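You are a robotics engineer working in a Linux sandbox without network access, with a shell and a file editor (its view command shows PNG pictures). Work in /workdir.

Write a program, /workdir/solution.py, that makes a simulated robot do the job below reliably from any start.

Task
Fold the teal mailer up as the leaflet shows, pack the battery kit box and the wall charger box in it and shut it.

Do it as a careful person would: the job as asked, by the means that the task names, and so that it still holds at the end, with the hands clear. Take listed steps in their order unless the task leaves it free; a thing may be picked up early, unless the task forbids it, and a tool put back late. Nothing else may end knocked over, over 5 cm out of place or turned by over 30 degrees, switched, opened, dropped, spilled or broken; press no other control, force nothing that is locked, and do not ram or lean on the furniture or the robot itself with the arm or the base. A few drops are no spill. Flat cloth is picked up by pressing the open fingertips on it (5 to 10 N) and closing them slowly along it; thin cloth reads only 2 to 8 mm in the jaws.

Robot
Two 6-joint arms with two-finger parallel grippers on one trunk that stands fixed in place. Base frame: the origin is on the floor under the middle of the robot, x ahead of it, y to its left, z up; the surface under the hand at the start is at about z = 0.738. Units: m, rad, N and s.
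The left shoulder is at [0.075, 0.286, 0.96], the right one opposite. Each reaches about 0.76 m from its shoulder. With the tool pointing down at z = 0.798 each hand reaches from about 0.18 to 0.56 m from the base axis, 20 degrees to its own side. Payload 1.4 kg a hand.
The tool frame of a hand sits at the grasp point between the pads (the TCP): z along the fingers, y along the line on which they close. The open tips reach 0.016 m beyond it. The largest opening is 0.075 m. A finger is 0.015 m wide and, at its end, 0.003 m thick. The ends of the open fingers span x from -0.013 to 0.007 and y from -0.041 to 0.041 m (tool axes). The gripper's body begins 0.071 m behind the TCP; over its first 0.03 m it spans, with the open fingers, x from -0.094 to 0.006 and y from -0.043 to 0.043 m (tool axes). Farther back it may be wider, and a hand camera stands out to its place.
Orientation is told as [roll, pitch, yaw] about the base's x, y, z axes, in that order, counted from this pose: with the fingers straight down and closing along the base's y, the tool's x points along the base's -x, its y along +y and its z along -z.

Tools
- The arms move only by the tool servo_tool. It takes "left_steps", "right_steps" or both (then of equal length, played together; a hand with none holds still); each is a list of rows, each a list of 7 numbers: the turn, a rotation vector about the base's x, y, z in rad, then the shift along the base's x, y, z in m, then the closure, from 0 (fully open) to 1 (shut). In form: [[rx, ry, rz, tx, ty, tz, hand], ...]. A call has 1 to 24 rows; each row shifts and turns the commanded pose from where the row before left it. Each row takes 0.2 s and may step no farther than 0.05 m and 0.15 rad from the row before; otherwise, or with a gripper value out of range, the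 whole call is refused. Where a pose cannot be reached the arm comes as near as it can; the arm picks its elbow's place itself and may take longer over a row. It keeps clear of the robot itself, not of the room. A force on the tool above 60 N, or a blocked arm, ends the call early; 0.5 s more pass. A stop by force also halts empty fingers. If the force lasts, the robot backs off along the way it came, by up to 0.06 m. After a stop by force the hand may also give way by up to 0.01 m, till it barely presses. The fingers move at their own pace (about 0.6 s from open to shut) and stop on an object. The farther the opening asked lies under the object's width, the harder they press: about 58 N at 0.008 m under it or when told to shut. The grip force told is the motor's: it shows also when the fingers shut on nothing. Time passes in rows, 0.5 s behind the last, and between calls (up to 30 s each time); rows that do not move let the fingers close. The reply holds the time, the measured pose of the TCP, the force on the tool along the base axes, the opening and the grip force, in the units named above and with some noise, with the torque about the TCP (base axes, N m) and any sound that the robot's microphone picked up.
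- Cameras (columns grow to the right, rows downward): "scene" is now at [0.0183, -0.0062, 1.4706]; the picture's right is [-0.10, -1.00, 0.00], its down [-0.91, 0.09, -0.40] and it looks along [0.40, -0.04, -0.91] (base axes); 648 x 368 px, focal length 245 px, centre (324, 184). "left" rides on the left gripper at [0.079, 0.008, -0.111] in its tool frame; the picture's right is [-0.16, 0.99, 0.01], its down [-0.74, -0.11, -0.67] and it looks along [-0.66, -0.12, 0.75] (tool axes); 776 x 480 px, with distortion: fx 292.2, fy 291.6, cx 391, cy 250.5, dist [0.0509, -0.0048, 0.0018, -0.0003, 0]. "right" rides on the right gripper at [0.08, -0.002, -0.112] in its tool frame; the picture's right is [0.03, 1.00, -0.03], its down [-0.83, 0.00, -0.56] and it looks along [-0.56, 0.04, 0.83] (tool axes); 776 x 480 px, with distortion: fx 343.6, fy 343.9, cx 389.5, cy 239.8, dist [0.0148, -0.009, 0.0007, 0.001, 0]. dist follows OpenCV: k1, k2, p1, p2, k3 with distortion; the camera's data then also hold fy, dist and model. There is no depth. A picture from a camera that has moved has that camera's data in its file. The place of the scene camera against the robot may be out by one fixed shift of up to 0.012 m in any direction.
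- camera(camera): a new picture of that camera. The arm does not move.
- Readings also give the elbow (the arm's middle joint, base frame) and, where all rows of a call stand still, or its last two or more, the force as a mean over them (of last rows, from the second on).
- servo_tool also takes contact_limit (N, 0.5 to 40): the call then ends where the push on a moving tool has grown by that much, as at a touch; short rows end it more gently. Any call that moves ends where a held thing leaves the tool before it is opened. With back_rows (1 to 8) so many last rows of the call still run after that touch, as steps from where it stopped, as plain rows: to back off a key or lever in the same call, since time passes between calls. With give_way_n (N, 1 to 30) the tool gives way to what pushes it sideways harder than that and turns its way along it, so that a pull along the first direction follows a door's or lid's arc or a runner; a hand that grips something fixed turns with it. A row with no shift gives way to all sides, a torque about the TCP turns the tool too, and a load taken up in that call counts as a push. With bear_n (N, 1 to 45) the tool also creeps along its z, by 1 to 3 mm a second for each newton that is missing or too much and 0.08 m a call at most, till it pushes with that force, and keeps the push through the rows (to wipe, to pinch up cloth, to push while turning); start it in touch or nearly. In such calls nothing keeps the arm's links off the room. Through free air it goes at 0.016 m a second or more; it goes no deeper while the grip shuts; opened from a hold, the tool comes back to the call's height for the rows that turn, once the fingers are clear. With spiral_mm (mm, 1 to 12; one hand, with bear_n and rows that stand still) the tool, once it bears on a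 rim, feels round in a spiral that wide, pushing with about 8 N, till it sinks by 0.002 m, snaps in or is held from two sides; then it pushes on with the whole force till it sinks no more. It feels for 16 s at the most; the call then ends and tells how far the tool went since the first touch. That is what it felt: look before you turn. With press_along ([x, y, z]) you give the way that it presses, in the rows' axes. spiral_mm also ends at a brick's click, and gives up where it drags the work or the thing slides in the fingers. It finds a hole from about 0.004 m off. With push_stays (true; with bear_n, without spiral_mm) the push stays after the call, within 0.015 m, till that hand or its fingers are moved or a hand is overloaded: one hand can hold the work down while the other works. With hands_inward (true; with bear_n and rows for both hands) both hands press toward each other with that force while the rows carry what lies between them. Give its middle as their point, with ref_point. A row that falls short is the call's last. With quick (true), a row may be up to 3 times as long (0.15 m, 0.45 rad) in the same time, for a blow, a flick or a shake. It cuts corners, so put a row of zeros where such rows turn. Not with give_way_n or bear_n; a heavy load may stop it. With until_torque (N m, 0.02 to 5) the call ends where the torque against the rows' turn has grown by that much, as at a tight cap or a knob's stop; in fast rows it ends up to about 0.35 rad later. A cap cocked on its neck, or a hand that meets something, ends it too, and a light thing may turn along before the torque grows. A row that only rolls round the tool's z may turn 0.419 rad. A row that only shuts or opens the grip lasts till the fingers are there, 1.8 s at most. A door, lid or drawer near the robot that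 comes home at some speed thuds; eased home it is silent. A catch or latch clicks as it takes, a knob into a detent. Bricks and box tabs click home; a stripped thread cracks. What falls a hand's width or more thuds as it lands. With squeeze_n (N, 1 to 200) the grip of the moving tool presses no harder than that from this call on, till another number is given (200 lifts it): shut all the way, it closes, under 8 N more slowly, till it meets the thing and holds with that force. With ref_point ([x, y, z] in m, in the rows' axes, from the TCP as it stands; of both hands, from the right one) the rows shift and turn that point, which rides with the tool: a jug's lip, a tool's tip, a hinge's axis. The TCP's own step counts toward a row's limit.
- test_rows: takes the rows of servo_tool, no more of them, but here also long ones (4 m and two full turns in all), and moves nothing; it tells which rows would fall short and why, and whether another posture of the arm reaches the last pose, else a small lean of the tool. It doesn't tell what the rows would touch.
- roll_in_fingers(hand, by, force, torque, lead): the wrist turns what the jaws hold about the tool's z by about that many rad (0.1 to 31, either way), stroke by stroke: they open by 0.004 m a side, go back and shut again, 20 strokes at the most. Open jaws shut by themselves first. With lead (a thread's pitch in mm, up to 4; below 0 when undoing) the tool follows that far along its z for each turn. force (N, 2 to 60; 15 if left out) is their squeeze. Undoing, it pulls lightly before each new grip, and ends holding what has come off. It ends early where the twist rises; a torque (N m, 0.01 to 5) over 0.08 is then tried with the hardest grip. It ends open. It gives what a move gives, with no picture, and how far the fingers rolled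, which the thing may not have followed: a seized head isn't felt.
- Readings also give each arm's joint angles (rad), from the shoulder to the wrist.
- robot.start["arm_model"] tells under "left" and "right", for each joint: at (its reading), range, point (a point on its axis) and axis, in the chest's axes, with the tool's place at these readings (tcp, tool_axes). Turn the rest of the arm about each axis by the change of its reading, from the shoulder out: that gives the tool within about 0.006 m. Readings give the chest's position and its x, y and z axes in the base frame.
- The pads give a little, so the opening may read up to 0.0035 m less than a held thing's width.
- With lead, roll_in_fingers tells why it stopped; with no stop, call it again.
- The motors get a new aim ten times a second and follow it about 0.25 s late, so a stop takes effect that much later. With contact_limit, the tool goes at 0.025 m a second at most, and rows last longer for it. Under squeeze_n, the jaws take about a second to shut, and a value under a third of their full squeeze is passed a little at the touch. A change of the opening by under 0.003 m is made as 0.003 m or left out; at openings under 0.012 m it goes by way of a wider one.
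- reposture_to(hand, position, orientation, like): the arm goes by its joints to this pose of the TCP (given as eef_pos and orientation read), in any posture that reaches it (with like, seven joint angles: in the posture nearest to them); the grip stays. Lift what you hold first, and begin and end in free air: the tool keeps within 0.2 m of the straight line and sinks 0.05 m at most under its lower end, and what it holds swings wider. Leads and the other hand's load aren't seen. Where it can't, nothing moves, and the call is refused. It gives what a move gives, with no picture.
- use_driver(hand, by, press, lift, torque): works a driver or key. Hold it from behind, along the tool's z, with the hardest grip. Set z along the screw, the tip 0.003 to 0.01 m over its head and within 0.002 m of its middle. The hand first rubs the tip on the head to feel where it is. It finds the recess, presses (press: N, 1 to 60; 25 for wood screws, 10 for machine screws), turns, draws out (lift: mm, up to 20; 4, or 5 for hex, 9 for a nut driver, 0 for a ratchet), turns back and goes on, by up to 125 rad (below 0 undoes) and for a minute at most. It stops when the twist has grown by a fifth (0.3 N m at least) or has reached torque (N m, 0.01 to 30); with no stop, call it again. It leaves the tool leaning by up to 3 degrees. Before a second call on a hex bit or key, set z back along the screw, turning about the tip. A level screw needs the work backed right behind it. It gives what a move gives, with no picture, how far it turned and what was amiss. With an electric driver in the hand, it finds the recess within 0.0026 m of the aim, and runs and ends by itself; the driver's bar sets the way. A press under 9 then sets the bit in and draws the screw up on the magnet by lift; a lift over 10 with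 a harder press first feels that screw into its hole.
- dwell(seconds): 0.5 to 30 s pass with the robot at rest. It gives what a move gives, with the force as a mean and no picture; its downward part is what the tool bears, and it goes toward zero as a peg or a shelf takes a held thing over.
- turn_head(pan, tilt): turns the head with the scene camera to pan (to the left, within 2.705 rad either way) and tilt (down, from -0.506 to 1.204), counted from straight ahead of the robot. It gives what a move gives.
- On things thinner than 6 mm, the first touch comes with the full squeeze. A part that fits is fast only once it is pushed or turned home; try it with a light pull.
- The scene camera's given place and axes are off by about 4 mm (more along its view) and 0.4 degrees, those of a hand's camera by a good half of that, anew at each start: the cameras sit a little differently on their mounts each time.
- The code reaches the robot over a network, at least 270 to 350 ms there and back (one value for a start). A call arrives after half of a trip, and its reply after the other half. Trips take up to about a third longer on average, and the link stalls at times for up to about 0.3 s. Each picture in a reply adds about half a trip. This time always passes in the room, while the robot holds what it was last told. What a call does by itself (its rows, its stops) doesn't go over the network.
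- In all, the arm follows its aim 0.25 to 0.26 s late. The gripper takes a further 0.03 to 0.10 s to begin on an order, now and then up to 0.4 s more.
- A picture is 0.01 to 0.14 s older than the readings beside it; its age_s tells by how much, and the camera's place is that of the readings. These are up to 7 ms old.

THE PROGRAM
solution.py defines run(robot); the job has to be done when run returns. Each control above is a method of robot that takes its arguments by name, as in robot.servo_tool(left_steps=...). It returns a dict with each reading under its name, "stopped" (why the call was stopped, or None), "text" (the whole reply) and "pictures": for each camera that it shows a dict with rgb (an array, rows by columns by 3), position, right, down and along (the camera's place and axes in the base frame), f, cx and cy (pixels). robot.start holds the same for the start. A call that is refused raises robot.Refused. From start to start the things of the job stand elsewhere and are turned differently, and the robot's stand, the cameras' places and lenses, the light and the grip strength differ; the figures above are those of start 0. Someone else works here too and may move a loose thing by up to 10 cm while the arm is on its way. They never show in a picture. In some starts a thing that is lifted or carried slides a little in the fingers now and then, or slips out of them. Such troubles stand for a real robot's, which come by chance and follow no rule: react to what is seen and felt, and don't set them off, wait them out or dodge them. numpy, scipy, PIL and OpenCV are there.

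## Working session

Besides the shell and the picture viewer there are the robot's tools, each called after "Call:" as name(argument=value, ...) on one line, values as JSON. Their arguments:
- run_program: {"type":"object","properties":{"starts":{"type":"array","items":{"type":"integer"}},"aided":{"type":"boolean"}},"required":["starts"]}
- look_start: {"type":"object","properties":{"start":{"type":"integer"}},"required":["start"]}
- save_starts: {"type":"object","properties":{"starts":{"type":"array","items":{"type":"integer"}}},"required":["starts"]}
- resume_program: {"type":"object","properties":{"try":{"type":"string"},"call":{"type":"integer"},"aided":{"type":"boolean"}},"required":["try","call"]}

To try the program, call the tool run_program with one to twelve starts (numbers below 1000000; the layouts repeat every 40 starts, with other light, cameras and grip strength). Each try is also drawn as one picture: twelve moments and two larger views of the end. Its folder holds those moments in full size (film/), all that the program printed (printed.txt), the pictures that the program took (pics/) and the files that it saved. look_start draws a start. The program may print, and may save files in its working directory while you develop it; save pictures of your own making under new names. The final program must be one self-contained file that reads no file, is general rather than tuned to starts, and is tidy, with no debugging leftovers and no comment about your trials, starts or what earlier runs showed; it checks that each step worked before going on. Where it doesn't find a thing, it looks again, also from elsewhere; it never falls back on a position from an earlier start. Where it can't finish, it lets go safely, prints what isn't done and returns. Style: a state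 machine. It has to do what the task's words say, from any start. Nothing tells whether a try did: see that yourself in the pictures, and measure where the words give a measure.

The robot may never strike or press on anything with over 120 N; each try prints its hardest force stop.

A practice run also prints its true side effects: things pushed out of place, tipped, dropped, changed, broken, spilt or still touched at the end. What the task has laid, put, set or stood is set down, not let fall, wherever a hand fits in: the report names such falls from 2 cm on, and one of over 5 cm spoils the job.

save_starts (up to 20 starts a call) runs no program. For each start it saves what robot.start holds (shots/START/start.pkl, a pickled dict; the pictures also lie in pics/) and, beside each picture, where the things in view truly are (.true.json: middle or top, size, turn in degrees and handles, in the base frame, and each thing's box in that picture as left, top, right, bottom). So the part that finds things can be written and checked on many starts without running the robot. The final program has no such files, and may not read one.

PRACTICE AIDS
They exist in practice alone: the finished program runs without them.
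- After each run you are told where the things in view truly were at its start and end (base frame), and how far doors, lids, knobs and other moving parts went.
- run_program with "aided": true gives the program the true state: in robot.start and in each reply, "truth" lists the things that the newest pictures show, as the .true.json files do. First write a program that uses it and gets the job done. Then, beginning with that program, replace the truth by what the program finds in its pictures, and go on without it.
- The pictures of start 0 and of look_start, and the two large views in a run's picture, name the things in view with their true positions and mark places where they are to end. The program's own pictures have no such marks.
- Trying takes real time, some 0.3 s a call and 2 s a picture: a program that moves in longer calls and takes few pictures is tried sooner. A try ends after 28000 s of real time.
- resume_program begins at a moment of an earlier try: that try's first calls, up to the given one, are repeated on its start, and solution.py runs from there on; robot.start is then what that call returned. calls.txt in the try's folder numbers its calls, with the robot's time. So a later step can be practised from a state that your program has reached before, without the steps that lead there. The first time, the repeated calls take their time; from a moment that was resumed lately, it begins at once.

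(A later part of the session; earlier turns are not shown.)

```bash
cd /workdir && python3 sx.py 180
```

```text
start114 drag.l 146:lf.l rf.r drag.r rb.r cb.r cb.r cf.r cbe.l tfe.l cbe.r tfe.r ls.l ls.r sb.l 386:ls.r(M13@9) 403:FS.l *cc ll.r 439:FS.r *cc drag.l tw.l tw.r tf.r 624:lw.l !![shut: fingers have caught something] TUCK.r END done 679 real 1932 cpu 179 | 0.84 lid=92 flap=90
start124 drag.l drag.l 162:lf.l drag.l lift_ear.r 216:lf.r rf.r drag.r rb.r cb.r cf.r cbe.l tfe.l cbe.r tfe.r ls.l ls.r sb.l 435:FS.l *cc 465:FS.r *cc drag.l !![pack: (right hand): held thing left tool; commanded pose is ] tw.l tw.r 673:tf.l(R8@14) 696:lw.l TUCK.r drag.l drag.l lift_lid.l drag.l drag.l 821:TUCK.l(R15@0) lift_lid.r 866:TUCK.l(R12@0) lift_lid.r 906:TUCK.l(R11@0) lift_lid.r 947:TUCK.l(R13@0) lift_lid.r 989:TUCK.l(R13@0) lift_lid.r Not done: tuck flap did not work, so the mailer is not folde END done 1038 real 2719 cpu 240 | 0.74 lid=37
start139 drag.l !![place: (right hand): arm was blocked ] drag.l 199:lf.r rf.r drag.l drag.r rb.r drag.r cb.r cb.r cb.l cf.l cbe.l tfe.l cbe.r tfe.r ls.l ls.r sb.r 482:FS.l !![sides: (left hand): force on tool passed its limit at 62 N ] sf.l sb.l 551:FS.l *cc ll.r 589:FS.r(M11@20) !![sides: finger has slipped off card] drag.l 629:FS.r(M18@12) !![sides: there is no room for a motion] drag.l 655:FS.r(M18@12) !![sides: there is no room for a motion] drag.l 725:FS.r(M18@12,O23@0) !![sides: there is no room for a motion] END clear 736 real 2110 cpu 254 | 0.79
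start91 shift_carton.r 87:shift_carton.r(D28@4) !![clear: there is no room for a motion] shift_carton.r drag.l 170:lf.l rf.r rb.r cb.r cb.r drag.r cb.l cf.l drag.l cbe.l tfe.l cbe.r tfe.r ls.l ls.r sb.r 433:FS.l *cc 456:FS.r(M7@19) !![sides: finger has slipped off card] 478:FS.r(M17@12) !![sides: there is no room for a motion] drag.l 503:FS.r(M17@15) !![sides: there is no room for a motion] drag.l 527:FS.r(M17@15) !![sides: there is no room for a motion] drag.l 552:FS.r(M17@15,O10@0) !![sides: there is no room for a motion] END clear 562 real 1633 cpu 222 | 0.77
start92 drag.l drag.l 168:lf.l rf.r drag.r rb.r cb.r cb.r cf.r cbe.l tfe.l cbe.r tfe.r ls.l ls.r sb.l 403:FS.l *cc 438:FS.r !![sides: (left hand): force on tool passed its limit at 60 N ] 467:FS.r *cc drag.l tw.l tw.r tf.r 654:lw.l TUCK.l END done 700 real 2061 cpu 229 | 0.78 lid=91 flap=91
start93 124:lf.r rf.r drag.r rb.r cb.r cb.r cf.l cbe.l tfe.l cbe.r cbe.r tfe.r ls.l ls.r sb.r 374:FS.l *cc 398:FS.r *cc tw.l tw.r tf.r 569:lw.l TUCK.r ?flap=105(89) END done 615 real 1779 cpu 140 | 0.82 lid=93 flap=105(89)
start94 drag.l 178:lf.l !![walls: finger has slipped off card] lift_ear.l 218:lf.l drag.l 253:lf.l rf.l drag.r rb.r drag.r cb.r cb.r drag.r cb.r cf.r drag.r cf.r drag.r cf.l drag.r cb.r cf.r drag.r cf.l drag.r cf.r drag.r Not done: crease front did not work, so the mailer is not fo END done 618 real 1549 cpu 149 | 0.95 @425,162/0.3
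start95 !![clear: (right hand): held thing left tool; commanded pose is] drag.l 247:lf.l drag.l lift_ear.l 297:lf.l drag.l rf.r drag.r rb.r cb.r cb.r cf.l drag.l cb.r cf.l cbe.l tfe.l cbe.r tfe.r ls.l ls.r sb.l 601:FS.l *cc drag.l 643:FS.r *cc tw.l tw.r tf.r 809:lw.l TUCK.r press_lid.l END done 865 real 2302 cpu 212 | 0.79 lid=92 flap=90
start96 dc.r dc.r dc.r dc.r drag.l drag.l 209:lf.r rf.r drag.r rb.r cb.r cb.r cf.l cbe.l tfe.l cbe.r cbe.r tfe.r ls.l ls.r sb.l 455:ls.r(M11@9) 470:FS.l *cc ll.r 512:FS.r !![sides: (left hand): force on tool passed its limit at 60 N ] 541:FS.r(R10@0) *cc drag.l tw.l tw.r tf.r 717:lw.l TUCK.l ?flap=105(89) END done 762 real 2192 cpu 202 | 0.76 lid=93 flap=105(89)
start97 dc.l dc.l !![clear: mailer has been moved] drag.l 277:lf.l drag.l rf.l OOR drag.l rf.r drag.r rb.r cb.r cb.r cf.r cbe.l tfe.l 499:cbe.r(O8@1) cbe.r cbe.r tfe.r ls.l ls.r sb.r 609:FS.l *cc ll.r 646:FS.r *cc drag.l tw.l tw.r tf.r 829:lw.l TUCK.l ?flap=105(89) END done 877 real 2319 cpu 217 | 0.80 lid=94 flap=105(89) rW=88
```

```bash
cd /workdir && python3 sx.py 180 2>&1 | cut -c1-420
```

```text
start114 drag.l 146:lf.l rf.r drag.r rb.r cb.r cb.r cf.r cbe.l tfe.l cbe.r tfe.r ls.l ls.r sb.l 386:ls.r(M13@9) 403:FS.l *cc ll.r 439:FS.r *cc drag.l tw.l tw.r tf.r 624:lw.l !![shut: fingers have caught something] TUCK.r END done 679 real 1932 cpu 179 | 0.84 lid=92 flap=90
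start124 drag.l drag.l 162:lf.l drag.l lift_ear.r 216:lf.r rf.r drag.r rb.r cb.r cf.r cbe.l tfe.l cbe.r tfe.r ls.l ls.r sb.l 435:FS.l *cc 465:FS.r *cc drag.l !![pack: (right hand): held thing left tool; commanded pose is ] tw.l tw.r 673:tf.l(R8@14) 696:lw.l TUCK.r drag.l drag.l lift_lid.l drag.l drag.l 821:TUCK.l(R15@0) lift_lid.r 866:TUCK.l(R12@0) lift_lid.r 906:TUCK.l(R11@0) lift_lid.r 947:TUCK.l(R13@0) lift_lid.r 
start139 drag.l !![place: (right hand): arm was blocked ] drag.l 199:lf.r rf.r drag.l drag.r rb.r drag.r cb.r cb.r cb.l cf.l cbe.l tfe.l cbe.r tfe.r ls.l ls.r sb.r 482:FS.l !![sides: (left hand): force on tool passed its limit at 62 N ] sf.l sb.l 551:FS.l *cc ll.r 589:FS.r(M11@20) !![sides: finger has slipped off card] drag.l 629:FS.r(M18@12) !![sides: there is no room for a motion] drag.l 655:FS.r(M18@12) !![sides: 
start91 shift_carton.r 87:shift_carton.r(D28@4) !![clear: there is no room for a motion] shift_carton.r drag.l 170:lf.l rf.r rb.r cb.r cb.r drag.r cb.l cf.l drag.l cbe.l tfe.l cbe.r tfe.r ls.l ls.r sb.r 433:FS.l *cc 456:FS.r(M7@19) !![sides: finger has slipped off card] 478:FS.r(M17@12) !![sides: there is no room for a motion] drag.l 503:FS.r(M17@15) !![sides: there is no room for a motion] drag.l 527:FS.r(M17@15) !!
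start92 drag.l drag.l 168:lf.l rf.r drag.r rb.r cb.r cb.r cf.r cbe.l tfe.l cbe.r tfe.r ls.l ls.r sb.l 403:FS.l *cc 438:FS.r !![sides: (left hand): force on tool passed its limit at 60 N ] 467:FS.r *cc drag.l tw.l tw.r tf.r 654:lw.l TUCK.l END done 700 real 2061 cpu 229 | 0.78 lid=91 flap=91
start93 124:lf.r rf.r drag.r rb.r cb.r cb.r cf.l cbe.l tfe.l cbe.r cbe.r tfe.r ls.l ls.r sb.r 374:FS.l *cc 398:FS.r *cc tw.l tw.r tf.r 569:lw.l TUCK.r ?flap=105(89) END done 615 real 1779 cpu 140 | 0.82 lid=93 flap=105(89)
start94 drag.l 178:lf.l !![walls: finger has slipped off card] lift_ear.l 218:lf.l drag.l 253:lf.l rf.l drag.r rb.r drag.r cb.r cb.r drag.r cb.r cf.r drag.r cf.r drag.r cf.l drag.r cb.r cf.r drag.r cf.l drag.r cf.r drag.r Not done: crease front did not work, so the mailer is not fo END done 618 real 1549 cpu 149 | 0.95 @425,162/0.3
start95 !![clear: (right hand): held thing left tool; commanded pose is] drag.l 247:lf.l drag.l lift_ear.l 297:lf.l drag.l rf.r drag.r rb.r cb.r cb.r cf.l drag.l cb.r cf.l cbe.l tfe.l cbe.r tfe.r ls.l ls.r sb.l 601:FS.l *cc drag.l 643:FS.r *cc tw.l tw.r tf.r 809:lw.l TUCK.r press_lid.l END done 865 real 2302 cpu 212 | 0.79 lid=92 flap=90
start96 dc.r dc.r dc.r dc.r drag.l drag.l 209:lf.r rf.r drag.r rb.r cb.r cb.r cf.l cbe.l tfe.l cbe.r cbe.r tfe.r ls.l ls.r sb.l 455:ls.r(M11@9) 470:FS.l *cc ll.r 512:FS.r !![sides: (left hand): force on tool passed its limit at 60 N ] 541:FS.r(R10@0) *cc drag.l tw.l tw.r tf.r 717:lw.l TUCK.l ?flap=105(89) END done 762 real 2192 cpu 202 | 0.76 lid=93 flap=105(89)
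start97 dc.l dc.l !![clear: mailer has been moved] drag.l 277:lf.l drag.l rf.l OOR drag.l rf.r drag.r rb.r cb.r cb.r cf.r cbe.l tfe.l 499:cbe.r(O8@1) cbe.r cbe.r tfe.r ls.l ls.r sb.r 609:FS.l *cc ll.r 646:FS.r *cc drag.l tw.l tw.r tf.r 829:lw.l TUCK.l ?flap=105(89) END done 877 real 2319 cpu 217 | 0.80 lid=94 flap=105(89) rW=88
```

```bash
cd /workdir && wc src/*.py && cat lg.sh && cat mv.sh && cat st.sh && cat fin.sh && cat mk.sh
```

```text
   101    452   2793 src/a_math.py
   273   1859  14197 src/b_arm.py
    76    430   3603 src/c_vision.py
   168    994   7677 src/d_blank.py
   291   1674  14624 src/e_rig.py
   166   1283  10529 src/f_track.py
    80    630   4686 src/f_ucarton.py
    61    418   3729 src/f_vtable.py
   181    994   8929 src/g_plan.py
   538   4236  30881 src/h_folds.py
   135    963   7246 src/i_room.py
   668   3278  31887 src/m_job.py
   113    553   7910 src/z_dev.py
  2851  17764 148691 total
for d in "$@"; do for f in runs/$d/log.txt runs/${d}_*/log.txt; do [ -f $f ] || continue; echo "== $f"; sed 's/ [lr][TI]=[-0-9()]*//g; s/  */ /g; s/stopped in row.*the held thing left the tool.*/LEFT/; s/ hand out of reach.*row [0-9]*: / OOR /; s/; the commanded pose.*//; s/ [0-9]s$//; s/^In state /!! /' $f | grep -v "true *$" | grep -v '^cal' | cut -c1-170 | awk '{k=$0; sub(/^ *\[[0-9]*\]/,"",k); if(k==p&&/OOR/)next; p=k; if($2=="saw"){$1="";$2="";printf " >%s",$0}else printf "\n%s",$0}END{print ""}' | sed 's/  */ /g'; done; done
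awk -v a=$2 -v b=$3 '$1>=a && $1<=b' runs/$1/moves.txt | sed "s/ q[0-9.]*//g; s/|$4 [^|]*//" | grep '|'; echo
for d in runs/$1*; do (grep " true" $d/log.txt | sed 's/^ *//'; cat $d/moves.txt) | sort -n -s -k1,1 | sed "s/ q[0-9.]*//g; s/|$2 [^|]*//" | awk '/true/{ $1="";$2=""; printf "%s", $0; next}{printf "\n%s",$0}END{print ""}' | grep '|'; done
cat src/[a-y]_*.py > solution.py; python3 -m py_compile solution.py
cat src/[a-y]_*.py src/z_dev.py $1 > solution.py; [ -n "$2" ] && echo "FROM=('$2',$3)" >> solution.py; python3 -m py_compile solution.py
```

```bash
cd /workdir && cat src/m_job.py
```

```text
# ---------------------------------------------------------------- looking and handling

TABLE_ABOUT = 0.738


class Cramped(Trouble):
    """There is no room for a motion."""


class Moved(Trouble):
    """A thing no longer lies where it was seen."""


def hidden_creases(m):
    """The creases that can hardly be seen under a side wall that is rolled over, or that the latched sides hold fast."""
    fast = ["front", "back", "left outer", "right outer"] if all(map(m.latched, HANDS)) else []
    return fast + [name for side in HANDS if m.angles[side + " outer"] > 30 for name in side_parts(side)[1 if m.rolled(side) else 3:]]


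def doubts(m, changed=()):
    """How far the mailer may be off from what is known of it."""
    fast = [name for side in HANDS if m.latched(side) for name in (side + " outer", "front", "back")]
    fast += ["lid"] if m.angles["lid"] > 25 else []
    creases = [0.5 if name in hidden_creases(m) else 12 if name in changed else 1.5 if name in fast else 6 if m.angles[name] > 6 else 2
               for name in NAMES[1:]]
    return spread(0.008, 0.05, creases, tilt=0.1 if 3 < m.angles["back"] < 35 else 0.002)


def track_mailer(views, states):
    """Fit the mailer to pictures after a step that was to lead it through these states, and may have stopped short."""
    changed = [name for name in NAMES[1:] if np.ptp([state.angles[name] for state in states]) > 4]

    def best(guesses, *others):
        return max([*others, *(Sighting(views, guess, doubts(guess, changed)) for guess in guesses)],
                   key=lambda seen: (max(seen.mailer.angles.values()) < 140, seen.score))

    def differ(a, b):
        return np.abs(a.stack - b.stack)[:, :3, :3].max() > 0.25 or np.abs(a.place - b.place)[:3, 3].max() > 0.015

    guesses = []
    for state in states[::-1]:
        rocked = [state.lying(), state.lying(state.angles["back"])] if 3 < state.angles["back"] < 70 else [state]
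        guesses += [guess for guess in rocked if all(differ(guess, other) for other in guesses)]
    seen = best(guesses)
    for share, turn in ((0.5, 45), (0.35, 180)):
        if seen.share() < share:
            seen = best([search_mailer(views[-1], guess, turn) for guess in {states[0], states[-1]}], seen)
    for crease in NAMES[1:]:
        shares = [seen.share(name, unseen=crease not in changed) for name in NAMES if crease in (name, PANELS[name].parent)]
        if min(shares) < 0.4 and crease not in hidden_creases(seen.mailer):
            angle = seen.best_angle(crease)
            if abs(angle - seen.mailer.angles[crease]) > 7:
                seen = best([seen.mailer.bent({crease: angle})], seen)
    if max(state.angles["lid"] for state in states) > 25:
        lid, likeness = lid_angle(seen)
        if likeness > 0.8:
            changed = ["flap"]
            return best([seen.mailer.bent({"lid": lid, "flap": flap, **wings}) for flap in (50, 70, 90, 105)
                         for wings in ({}, {side + " wing": 88 for side in HANDS})])
    return best([seen.mailer])


def pairs(m, motion, hold, hands=HANDS):
    return [{hand: partial(motion, m.lying()), OTHER[hand]: partial(hold, m)} for hand in hands]


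def parts(paths, first, last):
    return {path.hand: path.stops[first:last] for path in paths}


class Worker:
    """Keeps track of the mailer and the boxes, and carries motions out."""

    def __init__(self, robot):
        self.rig = Rig(robot)
        self.arms = self.rig.arms
        self.planner = Planner(self.arms)
        self.things = self.planner.things
        self.mailer = None
        self.table = None
        self.calibrated_at = None
        self.handling = None
        self.holder = None
        self.folder = "left"
        self.passed = []
        self.latching = set()
        self.clicked = set()
        self.filled = False
        self.leeway = 0.005

    @property
    def cartons(self):
        return [self.things[name] for name in CARTONS if name in self.things]

    def best_fit(self, choices, tries):
        """Paths for the choice of motions that fits the room best, and their lack of room."""
        fits = []
        for scatter in (0, 0.5, 0.7, 0.7)[:tries]:
            for motions in choices:
                fits.append(self.planner.fit(motions, scatter))
            paths, lack, _ = min(fits, key=lambda fit: fit[2])
            if lack < 0.004:
                break
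        return paths, lack

    def plan(self, *choices, limit=0.016, tries=4):
        paths, lack = self.best_fit(choices, tries)
        if lack > limit:
            raise Cramped("there is no room for a motion")
        return paths

    def travel(self, goals, openings=None):
        """Bring the arms to these joint angles and openings, one after the other."""
        openings = {hand: arm.opening if arm.cargo else 0.0 for hand, arm in self.arms.items()} | (openings or {})

        def go(hand, q):
            arm = self.arms[hand]
            if np.allclose(q, arm.goal_q, atol=1e-3) and arm.opening == openings[hand]:
                return True
            room = self.planner.lacks(self.planner.bodies(hand, arm.goal_q, openings[hand]), self.mailer).max() < 0.002
            for opening in dict.fromkeys([openings[hand]] * int(room) + [arm.opening]):
                route = self.planner.route(hand, q, opening, self.mailer)
                if route:
                    self.rig.open_to(hand, opening)
                    if not opening and not arm.cargo and arm.width > 0.0012:
                        raise Trouble("the fingers have caught something")
                    self.rig.swing({hand: route})
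                    self.rig.open_to(hand, openings[hand])
                    return True
            return False

        waiting = [hand for hand, q in goals.items() if not go(hand, q)]
        if waiting and (waiting[1:] or len(goals) == 1) and not np.any(self.arms[OTHER[waiting[0]]].push):
            go(OTHER[waiting[0]], self.arms[OTHER[waiting[0]]].rest)
        if not all(go(hand, goals[hand]) for hand in waiting):
            raise Trouble("an arm finds no free way")

    def approach(self, paths):
        self.travel({path.hand: path.joints[0] for path in paths}, {path.hand: path.stops[0].opening for path in paths})

    def follow(self, path, first=1, last=None, holder=None):
        """Go along a part of a path; the holding hand braces against the push. Card that proves stiff is pushed harder."""
        stops = path.stops[first:last]
        cuts = [0] + [k + 1 for k, stop in enumerate(stops[:-1]) if stop.exact or stop.then] + [len(stops)]
        for a, b in zip(cuts, cuts[1:]):
            moves, end = {path.hand: stops[a:b]}, stops[b - 1]
            if holder:
                held = holder.stops[-1]
                moves[holder.hand] = [replace(held, force=held.force - np.multiply(stop.force, [0.5, 0.5, 0]))
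                                      for stop in stops[a:b]]
            self.passed += [stop.mailer for stop in stops[a:b]]
            self.rig.move(moves)
            if end.then:
                getattr(self.rig, end.then)(path.hand, end)
            elif end.exact and np.any(end.force):
                self.rig.press_on(path.hand)
                gain = np.linalg.norm(self.arms[path.hand].push) / np.linalg.norm(end.force)
                stops = [replace(stop, force=np.multiply(stop.force, gain)) for stop in stops]
            elif end.exact:
                self.rig.arrive(path.hand)

    def hold(self, holder):
        self.approach([holder])
        self.check_stayed()
        self.follow(holder)
        self.holder = holder.hand

    def let_go(self, holder):
        self.holder = None
        self.rig.move({holder.hand: holder.stops[-2::-1]})

    def withdraw(self):
        """Let go and draw each hand back along its fingers, as far as there is room."""
        holder, self.holder = self.holder, None
        for hand in sorted(HANDS, key=lambda hand: hand == holder):
            self.rig.relax(None if hand == holder else holder)
            arm = self.arms[hand]
            ways = 0.3 * EZ - 0.8 * arm.goal[:3, 2], EZ + 0.1 * EX
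            for back, way in product((0.11, 0.08, 0.05, 0.025), ways) if arm.tip[2, 3] < self.planner.table + 0.25 else ():
                stop = Stop(pose(back * way) @ arm.goal, arm.opening)
                q, miss = arm.solve(stop.pose, arm.goal_q)
                bodies, other = self.planner.bodies(hand, q, arm.opening), self.planner.bodies(OTHER[hand])
                if max(miss - 0.01, 0.015 - deck_gap(bodies[1]), self.planner.lack_between(bodies, other)) < 0.005:
                    self.rig.move({hand: [stop]})
                    break

    def find_blank(self):
        """Find the flat blank from the head; the level that it lies on tells how the head's camera sits."""
        for pan in (0.1, 0.5, -0.3):
            self.rig.call("turn_head", pan=pan, tilt=1.05)
            view = self.rig.look("scene")
            view.cov = np.diag(np.repeat([0.002, 0.007], 3) ** 2)
            seen = Sighting([view], search_mailer(view, Mailer(pose([0.4, 0.1, TABLE_ABOUT]))), spread(0.01, 0.05, 0.1, 0.01))
            seen = Sighting([view], seen.mailer.lying(), spread(0.005, 0.02, 0.1, 0.01))
            if seen.share() > 0.55:
                self.rig.scene_fix = self.rig.scene_fix @ inv(view.pose) @ seen.cameras[0]
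                view.pose = seen.cameras[0]
                self.mailer = Mailer(seen.mailer.lying().place)
                self.planner.table = self.mailer.place[2, 3] - HALF_CARD
                return view
        raise Trouble("the flat mailer is not to be seen")

    def calibrate(self):
        """Learn each arm's errors from how the flat blank looks in its camera."""
        for hand, arm in self.arms.items():
            for figures in SURVEY:
                paths, lack, _ = self.planner.fit({hand: partial(survey, self.mailer, *figures)})
                if lack > 0.005:
                    continue
                self.approach(paths)
                seen = Sighting([self.rig.look(hand)], self.mailer, spread(1e-5, 1e-5, 0.01, 1e-5, 1e-5))
                if seen.counts[0] > 50 and seen.share() > 0.55:
                    arm.calibrate(seen.cameras[0], seen.cov[-6:, -6:])
            self.travel({hand: arm.rest})
            if len(arm.sightings) < 4:
                raise Trouble("a hand's camera does not find the mailer")
        self.calibrated_at = self.mailer.place

    def spot_cartons(self, views, sought=None):
        """Note where the boxes lie; gives the names of those that no view shows.

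        Unless a box is sought, it only counts if it is seen clearly and near to where it was."""
        missing = []
        for name in CARTONS:
            known = name != sought and self.things.get(name)
            found = [(misfit, carton) for view in views
                     for misfit, carton in search_carton(view, name, self.mailer, self.planner.table)
                     if not known or (misfit < 0.25 and np.linalg.norm(gap(known.place, carton.place)[0]) < 0.16)]
            if found:
                self.things[name] = min(found, key=lambda pair: pair[0])[1]
            else:
                missing.append(name)
        return missing

    def seek(self, name):
        """Look for a box with the hands' cameras, first where it was last seen."""
        spots = [self.things[name].place[:2, 3]] if name in self.things else []
        for x, y in spots + [(x, y) for y in (-0.15, -0.4, 0.1, 0.4) for x in (0.35, 0.55)]:
            hand = "right" if y < 0.15 else "left"
            with suppress(Trouble):
                self.approach(self.plan({hand: partial(look_at, self.mailer, np.array([x, y, self.planner.table]), 330, 70)}))
                if name not in self.spot_cartons([self.rig.look("scene"), self.rig.look(hand)], name):
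                    self.handling = None
                    return
        raise Trouble(f"the {name} is not to be found")

    def see(self):
        """See how the mailer and the boxes are now."""
        views = [self.rig.look(name) for name in (*HANDS, "scene")]
        seen = track_mailer(views, [*self.passed, self.mailer])
        if seen.share() < 0.35:
            raise Trouble("the mailer does not look as it should")
        m = seen.mailer.lying(seen.mailer.tilt * (seen.mailer.tilt > 2))
        self.clicked |= self.latching if self.rig.clicks else set()
        for side in filter(m.rolled, HANDS):
            m = m.bent(dict(zip(side_parts(side), [90] * 5 if side in self.clicked else [88, 50, 105, 90, 90])))
        self.clicked = set(filter(m.latched, HANDS))
        if self.clicked:
            upright = 86 + 2 * len(self.clicked)
            m = m.bent({"front": upright, "back": upright, "lid": m.angles["lid"] + m.angles["back"] - upright})
        self.mailer = Mailer(pose((self.planner.table + HALF_CARD - m.hinge[2]) * EZ) @ m.place, m.angles)
        if not self.filled:
            self.spot_cartons(views[::-1])

    def observe(self, expected=None):
        """Step back and look."""
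        self.passed.insert(0, self.mailer)
        self.mailer = expected or self.mailer
        self.approach(self.plan({hand: partial(watch, self.mailer) for hand in HANDS}, limit=0.05))
        for hand in HANDS:
            self.rig.fix_aim(hand)
        self.see()
        self.passed = []

    def check_stayed(self):
        """Make sure that nobody has moved the mailer while the arms were on their way."""
        seen = Sighting([self.rig.look("scene")], self.mailer, doubts(self.mailer))
        shift, turn = gap(self.mailer.place, seen.mailer.place)
        if len(seen.fits) > 25 and (seen.share() < 0.35 or max(np.linalg.norm(shift), abs(turn[2]) / 8) > self.leeway):
            self.leeway += 0.003
            raise Moved("the mailer has been moved")

    def begin(self, *choices):
        paths = self.plan(*choices)
        self.approach(paths[::-1])
        self.check_stayed()
        return paths

    def fold(self, motion, hold, hands):
        """One of these hands makes the motion while the other holds the mailer."""
        work, holder = self.plan(*pairs(self.mailer, motion, hold, hands))
        self.folder = work.hand
        self.hold(holder)
        self.mailer = holder.stops[-1].mailer
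        self.approach([work])
        self.rig.clicks, self.latching = 0, {work.hand} if motion is fold_side else set()
        held = sum(stop.held for stop in work.stops)
        try:
            self.follow(work, last=held, holder=holder)
        finally:
            if motion is fold_side:
                self.passed.append(self.mailer.bent(dict(zip(side_parts(work.hand), SPRUNG_SIDE))))
            if motion is tuck_flap:
                self.passed.append(self.mailer.bent(MISSED_TUCK))
        self.let_go(holder)
        if work.stops[held:]:
            self.follow(work, held)
        self.observe(work.stops[-1].mailer)

    def flatten(self):
        """Tip the mailer back onto its base."""
        holder, = self.plan(*({hand: partial(hold_base, self.mailer)} for hand in HANDS))
< truncated lines 315-352 >
...d(f"the {name} has been moved")

    def fits(self, hand, carton, goal, packing):
        return self.planner.fit({hand: partial(shift_carton, self.mailer, goal, packing, carton)})[1] < 0.006

    def grips(self, hand, carton, packing=False):
        """The box, turned each way that the hand can take it."""
        away = unit(carton.place[:2, 3] - SHOULDER[hand])
        return [end for end in map(carton.facing, (carton.heading, carton.heading + np.pi))
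                if end.place[:2, 0] @ away > -0.3 and self.fits(hand, end, end.place, packing)]

    def beside(self, carton):
        return taken(self.mailer, [other for other in self.cartons if other is not carton])

    def carry(self, name, goals_for):
        """Carry a box to the first that suits of a hand's goals; a box that can't be gripped is drawn nearer instead."""
        carton, gripped = self.things[name], False
        distance = {hand: np.linalg.norm(carton.place[:2, 3] - SHOULDER[hand]) for hand in HANDS}
        for hand in sorted(HANDS, key=lambda hand: distance[hand] + 0.1 * SIDE[hand]):
            if stretch(hand, spot_of(carton)[None])[0] > 0.11:
                continue
            self.travel({OTHER[hand]: self.arms[OTHER[hand]].rest})
            ends = self.grips(hand, carton)
            gripped |= bool(ends)
            for goal in goals_for(hand) if ends else ():
                packing = self.mailer.contains(goal[:3, 3])
                for end in ends:
                    if self.fits(hand, end, goal, packing):
                        self.handling, self.things[name] = name, end
                        self.move_carton(hand, name, partial(shift_carton, self.mailer, goal, packing))
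                        return self.seek(name)
        hand = min(HANDS, key=distance.get)
        if gripped and distance[hand] < 0.45:
            raise Cramped(f"the {name} can't be carried to its place")
        self.travel({OTHER[hand]: self.arms[OTHER[hand]].rest})
        motion, goal = draw_carton, nearer_spot(carton, hand, self.table, self.beside(carton))
        if carton.place[0, 3] < 0.26:
            motion, goal = nudge_carton, pose((0.28 - carton.place[0, 3]) * EX) @ carton.place
        self.handling = name
        self.follow(self.reach_carton(hand, name, partial(motion, self.mailer, goal)))
        self.things[name] = replace(carton, place=goal)
        return self.seek(name)

    def move_carton(self, hand, name, motion):
        rig, arm = self.rig, self.arms[hand]
        path = self.reach_carton(hand, name, motion)
        over, _, around, above, there = path.stops
        self.follow(path, last=3)
        carton = self.things[name]
        rig.clasp(hand, carton.size[1] / MM)
        arm.cargo = replace(self.things.pop(name), place=inv(around.pose) @ carton.place)
        try:
            rig.move({hand: [replace(over, opening=arm.opening)]})
            self.travel({hand: path.joints[3]})
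            rig.settle([hand])
            self.check_stayed()
        except Trouble:
            if arm.grip > 1.5:
                self.travel({hand: path.joints[0]})
                self.set_down(hand, around, over)
            raise
        else:
            self.set_down(hand, there, above)
        finally:
            if arm.cargo:
                self.things[name], arm.cargo = replace(carton, place=pose([*arm.tip[:2, 3], self.table.z])), None

    def set_down(self, hand, there, above):
        rig, arm = self.rig, self.arms[hand]
        rig.move({hand: [there.shifted(0.012 * EZ, opening=arm.opening)]})
        rig.settle([hand])
        rig.move({hand: [there.shifted(-0.001 * EZ, opening=arm.opening, speed=0.03)]})
        carton, arm.cargo = arm.cargo, None
        self.things[carton.name] = replace(carton, place=there.pose @ carton.place)
        rig.open_to(hand, there.opening)
        rig.move({hand: [above]}, squeeze_n=200)


# ---------------------------------------------------------------- the job

class Stuck(Exception):
    """A step has been tried too often."""


class Job(Worker):
    """A state machine. Each state checks its step against what was last seen and names the next state;
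    after anything is done to the mailer, the checks begin again from the first."""

    def __init__(self, robot):
        super().__init__(robot)
        self.tries = Counter()
        self.state = "survey"

    def count(self, step, most=6):
        self.tries[step] += 1
        if self.tries[step] > most:
            raise Stuck(f"{step} did not work")

    def attempt(self, motion, hold, side=None):
        """Try a fold; where either hand may do it and it has failed twice, the hands swap their parts if they can."""
        step, hands = f"{side or ''} {motion.__name__}".strip().replace("_", " "), [side] if side else HANDS
        self.count(step)
        if not side and self.tries[step] in (3, 5):
            swapped = [OTHER[self.folder]]
            hands = swapped if self.best_fit(pairs(self.mailer, motion, hold, swapped), 2)[1] < 0.006 else hands
        with self.needing_room():
            self.fold(motion, hold, hands)
        return "clear"

    @contextmanager
    def needing_room(self):
        """A step that finds no room gets the mailer moved elsewhere."""
        self.tries["sliding the mailer"] = 0
        try:
            yield
        except Cramped:
            self.shun_spot(10)
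            raise

    def shun_spot(self, weight):
        self.table.snags[self.mailer.flat][tuple(spot_of(self.mailer))] += weight

    def choose_spot(self):
        """The best spot for the mailer; while it is flat, the first folds are planned there beforehand."""
        m, snags = self.mailer.lying(), self.table.snags[True]
        while (spot := tuple(best_spot(m, self.table))) not in snags and m.flat and len(snags) < 20:
            boxes, there = {name: self.things.pop(name) for name in CARTONS}, Mailer(m.place).at(*spot)
            lack = max(self.best_fit(choices, 1)[1] for choices in (pairs(there, lift_front, hold_back_middle),
                                                                    pairs(there.tipped(8), raise_front, hold_back)))
            snags[spot] = np.clip((lack - 0.005) / 0.002, 0, 4) ** 2
            self.things.update(boxes)
        return np.array(spot)

    def packing_goals(self, carton, side, hand):
        """The box's place in the mailer or, if the hand can't take it at the slant for that, places where it can."""
        if self.grips(hand, carton, True):
            return [self.mailer.place @ pose([0.002, side * (0.06 - carton.size[1] / 2), HALF_CARD])]
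        spots = parking_spots(carton, hand, self.table, taken(self.mailer, []) - 0.08, self.beside(carton))
        return (spot for spot in spots if self.grips(hand, replace(carton, place=spot), True))

    def survey(self):
        self.count("finding the things")
        self.rig.swing({hand: [arm.rest] for hand, arm in self.arms.items()})
        view = self.find_blank()
        missing = self.spot_cartons([view])
        self.calibrate()
        for name in missing:
            self.seek(name)
        self.table = self.things["surroundings"] = Table(view, self.mailer, self.cartons)
        return "clear"

    def clear(self):
        """Put the boxes out of the way of the folding."""
        if all(map(self.mailer.latched, HANDS)):
            return "finish" if self.mailer.closed else "place"
        zone = working_zone(self.mailer, self.table, self.choose_spot())
        for carton in sorted(self.cartons, key=lambda carton: carton.place[0, 3]):
            spots = partial(parking_spots, carton, table=self.table, zone=zone, others=self.beside(carton))
            now, best = crowding(carton, [spot_of(carton), spot_of(replace(carton, place=spots("right")[0]))], zone)
            step = f"moving the {carton.name} aside"
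            if now > best + (0.04 if self.tries[step] else 0.005) and self.tries[step] < 6:
                self.count(step)
                self.carry(carton.name, spots)
                return "clear"
        return "place"

    def place(self):
        """Slide the mailer to where both hands can work on it."""
        m = self.mailer.lying()
        spot = self.choose_spot()
        now, best = awkwardness(m, self.table, np.array([spot_of(m), spot]))
        slides, off = self.tries["sliding the mailer"], np.linalg.norm((spot - spot_of(m)) * [1, 0.6, 0.15])
        fragile = self.mailer.tilt > 10 or m.tucked or (self.filled and m.angles["lid"] > 25 and not self.tries["tuck flap"])
        if now > best + 2 + slides ** 2 and off > 0.008 + 0.003 * slides and slides < 5 and not fragile:
            self.count("sliding the mailer")
            self.slide_mailer(spot)
            return "clear"
        if max(m.angles.values()) < 4 and np.linalg.norm(gap(self.calibrated_at, m.place)[0]) > 0.08:
            self.travel({hand: arm.rest for hand, arm in self.arms.items()})
            self.mailer = Mailer(m.place)
            self.calibrate()
        return "walls"

    def walls(self):
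        angles = self.mailer.angles
        if angles["back"] < 3 and angles["front"] < 25:
            side = "left" if self.mailer.heading < 0 else "right"
            bent = [side for side in (side, OTHER[side]) if angles[side + " front ear"] > 6]
            if not bent and 2 * self.tries["lift front"] > self.tries[side + " lift ear"]:
                return self.attempt(lift_ear, hold_inside, side)
            return self.attempt(lift_front, hold_back_middle, *bent[:1])
        if self.mailer.flat:
            self.attempt(raise_front, hold_back)
            # A lid that has not come up was caught under the leaflet's edge.
            self.table.margin += 0.012 * (self.mailer.angles["back"] < 12 and self.mailer.angles["front"] > 25)
            return "clear"
        if self.mailer.tilt > 4:
            self.count("laying the base flat")
            self.flatten()
            return "clear"
        if angles["back"] < 35:
            return self.attempt(raise_back, hold_base)
        for wall, motion, hold in (("back", crease_back, hold_side), ("front", crease_front, hold_side)):
            if angles[wall] < 86 - 4 * self.tries["crease " + wall] and max(angles[f"{side} {wall} ear"] for side in HANDS) < 45:
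                return self.attempt(motion, hold)
        return "ears"

    def ears(self):
        for side in HANDS:
            for ear, motion in ((" back ear", crease_back_ear), (" front ear", twist_front_ear)):
                if self.mailer.angles[side + ear] < 66 and self.mailer.angles[side + " outer"] < 20:
                    return self.attempt(motion, hold_side, side)
        return "sides"

    def sides(self):
        m = self.mailer
        tries = {side: self.tries[side + " fold side"] for side in HANDS if not m.latched(side)}
        if len(tries) == 1 and m.angles["lid"] > 3 + 2 * sum(self.tries[side + " lean lid"] for side in HANDS):
            return self.attempt(lean_lid, hold_wall, *tries)
        for side in tries:
            outer, top, inner = (m.angles[name] for name in side_parts(side)[:3])
            edge = m.point(side + " inner", 0, SIDE[side] * 250)[2] - m.place[2, 3]
            if edge < 0.015 + 0.003 * (tries[side] - self.tries[side + " lift side"] // 2) and outer < 30:
                return self.attempt(lift_side, hold_inside, side)
            if outer < 32 and top + inner > 60:
                return self.attempt(pull_side, hold_inside, side)
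        for side in tries:
            for wall, motion in (("front", stand_front), ("back", stand_back)):
                if len(tries) == 2 and m.angles[wall] < 80 and self.tries["stand " + wall] <= tries[side]:
                    return self.attempt(motion, hold_inside)
            return self.attempt(fold_side, hold_inside, side)
        return "flaps" if self.filled else "pack"

    def pack(self):
        m = self.mailer
        near, far = sorted(self.cartons, key=lambda carton: np.linalg.norm(gap(carton.place, m.place)[0]))
        for carton, other in ((near, far), (far, near)):
            if not m.contains(carton.points(FLANKS)):
                self.count(f"packing the {carton.name}", 8)
                mine, others = (apply(inv(m.place), box.place[:3, 3])[1] for box in (carton, other))
                side = np.sign(mine * (not m.contains(other.place[:3, 3])) - others)
                with self.needing_room():
                    self.carry(carton.name, partial(self.packing_goals, carton, side))
                return "clear"
        self.filled = True
        for carton in self.cartons:
            del self.things[carton.name]
        return "flaps"

    def flaps(self):
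        angles = self.mailer.angles
        if angles["lid"] < 25:
            for side in HANDS:
                if angles[side + " wing"] < 38:
                    return self.attempt(twist_wing, hold_wall, side)
            if angles["flap"] < 36:
                return self.attempt(twist_flap, hold_wall)
        return "shut"

    def shut(self):
        m = self.mailer
        if m.angles["lid"] < 25:
            self.count("leading the wings in")
            paths = self.begin({hand: partial(lead_wings, m) for hand in HANDS})
            self.passed += [stop.mailer for stop in paths[0].stops]
            self.rig.move(parts(paths, 1, 2))
            self.rig.settle(HANDS)
            self.rig.move(parts(paths, 2, None))
            self.observe(paths[0].stops[-1].mailer.bent({"lid": 45}))
            return "clear"
        if m.tucked:
            self.count("pressing the lid shut")
            path, = self.begin(*({hand: partial(press_lid, m)} for hand in HANDS))
            self.follow(path)
            self.observe(path.stops[-1].mailer)
            return "clear"
        return self.attempt(lift_lid if m.angles["lid"] > 58 else tuck_flap, hold_rim)

    def recover(self):
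        """Let go, step back and look again."""
        self.count("recovering", 24)
        self.withdraw()
        if not self.table:
            return "survey"
        with suppress(Trouble):
            self.see()
        self.observe()
        if self.handling:
            self.seek(self.handling)
        return "clear"

    def finish(self):
        self.travel({hand: arm.rest for hand, arm in self.arms.items()})
        return "done"

    def give_up(self):
        with suppress(Trouble):
            self.withdraw()
            if self.mailer:
                self.finish()
        return "done"

    def step(self):
        try:
            self.state = getattr(self, self.state)()
        except Stuck as why:
            print(f"Not done: {why}, so the mailer is not folded, packed and shut.")
            self.state = "give_up"
        except Trouble as why:
            print(f"In state {self.state}: {why}")
            self.state = "recover"


def run(robot):
    job = Job(robot)
    while job.state != "done":
        job.step()
```

```bash
cd /workdir && sh lg.sh 180_start91 | cut -c1-260 | sed -n 1,60p
```

```text
== runs/180_start91/log.txt

 box b 284,-305 -103 
 box w 590,-274 -13 
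85 PLAN shift_carton r[9]R4@0 D3@4
87 PLAN shift_carton r[15]D28@4
!! clear: there is no room for a motion > 0.89
 box w 590,-274 -13 was 604,-286 -14 > 0.97
107 PLAN shift_carton r[9]R4@0 D3@4
154 PLAN drag l[30,5] r[30,5] > 0.97 @409,105/4.7
170 PLAN lift_front l[66,106,15] r[110,59,120,9,-11] > 0.97 @412,108/2.8 tilt8.6 B=9
186 PLAN raise_front r[68,74,13,-19,-8] l[106,80,74,12,7] > 0.93 @434,98/0.2 F=39 B=25
204 PLAN raise_back r[202,135,1,20,67,182,120,8,-2,70] l[4,-1,60,25,-25] > 0.95 B=44
217 PLAN crease_back r[182,124,1,29,75,21,12,67,134,82,-9,-12,27] l[0,200,85,36] 11s > 0.95 B=81
236 PLAN crease_back r[185,122,16,15,68,21,14,70,134,82,-11,-14,31] l[0,200,87,36] > 0.95 B=57 rW=27
250 PLAN drag r[45,15,62] > 0.94 @431,71/-0.3 B=63
264 PLAN crease_back l[187,124,3,30,57,0,8,74,134,83,-13,-21,33]M5@2 r[0,200,86,35] 18s > 0.93 B=86
283 PLAN crease_front l[-35,90,20,-23,-20] r[0,200,85,35] > 0.83 @442,72/-2.7 F=85 lFE=-4
305 PLAN drag l[45,15,85] > 0.84 @427,68/-0.5
319 PLAN crease_back_ear l[-2,8,62,-15,17,62,-15,38,45,-15,47,17,52,27,-42,15] r[0,200,85,35] > 0.86 B=66 lBE=84
335 PLAN twist_front_ear l[0,15] r[0,200,85,35] > 0.86 lFE=84
353 PLAN crease_back_ear r[0,8,59,-15,17,62,-15,38,45,-15,47,17,52,27,-42,15] l[0,200,85,35] > 0.86 rBE=85
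369 PLAN twist_front_ear r[0,15] l[0,200,85,35] > 0.86 rFE=85
387 PLAN lift_side l[0,11] r[-12,35,45,26,12] > 0.86
403 PLAN lift_side r[0,11] l[-12,35,45,26,12] > 0.85
421 PLAN stand_back r[195,125,12,10,62] l[-14,36,33,30,6] > 0.81 B=87 rW=31
433 PLAN fold_side l[12,13,34,48] r[-14,35,44,29,12]
 [447] heard: click, click > 0.82 F=88 lBE=84(90) lO=87
456 PLAN fold_side r[4,18,36,57]M7@19 l[-10,42,49,26,0] B3@24 17s
!! sides: the finger has slipped off the card > 0.85 @436,76/4.0 rW=47 rO=46 > 0.80
478 PLAN fold_side r[4,31,36,55]M17@12 l[-12,43,44,25,1] B3@14
!! sides: there is no room for a motion > 0.80 > 0.80
489 PLAN drag l[-30,42,25] > 0.79 @423,10/0.1
503 PLAN fold_side r[4,39,36,55]M17@15 l[-10,39,52,25,2] B3@14
!! sides: there is no room for a motion > 0.77 > 0.77
513 PLAN drag l[-30,42,25] > 0.81 @416,85/-4.1
527 PLAN fold_side r[4,30,36,55]M17@15 l[-13,40,53,27,1]
!! sides: there is no room for a motion > 0.79 > 0.79
538 PLAN drag l[-15,38,46] > 0.79 @424,-50/-4.1
552 PLAN fold_side r[4,-2,36,55]M17@15 O10@0 l[-9,41,53,25,2] B3@14 12s
!! sides: there is no room for a motion > 0.78 > 0.77
END clear 562 real 1633 cpu 222
```

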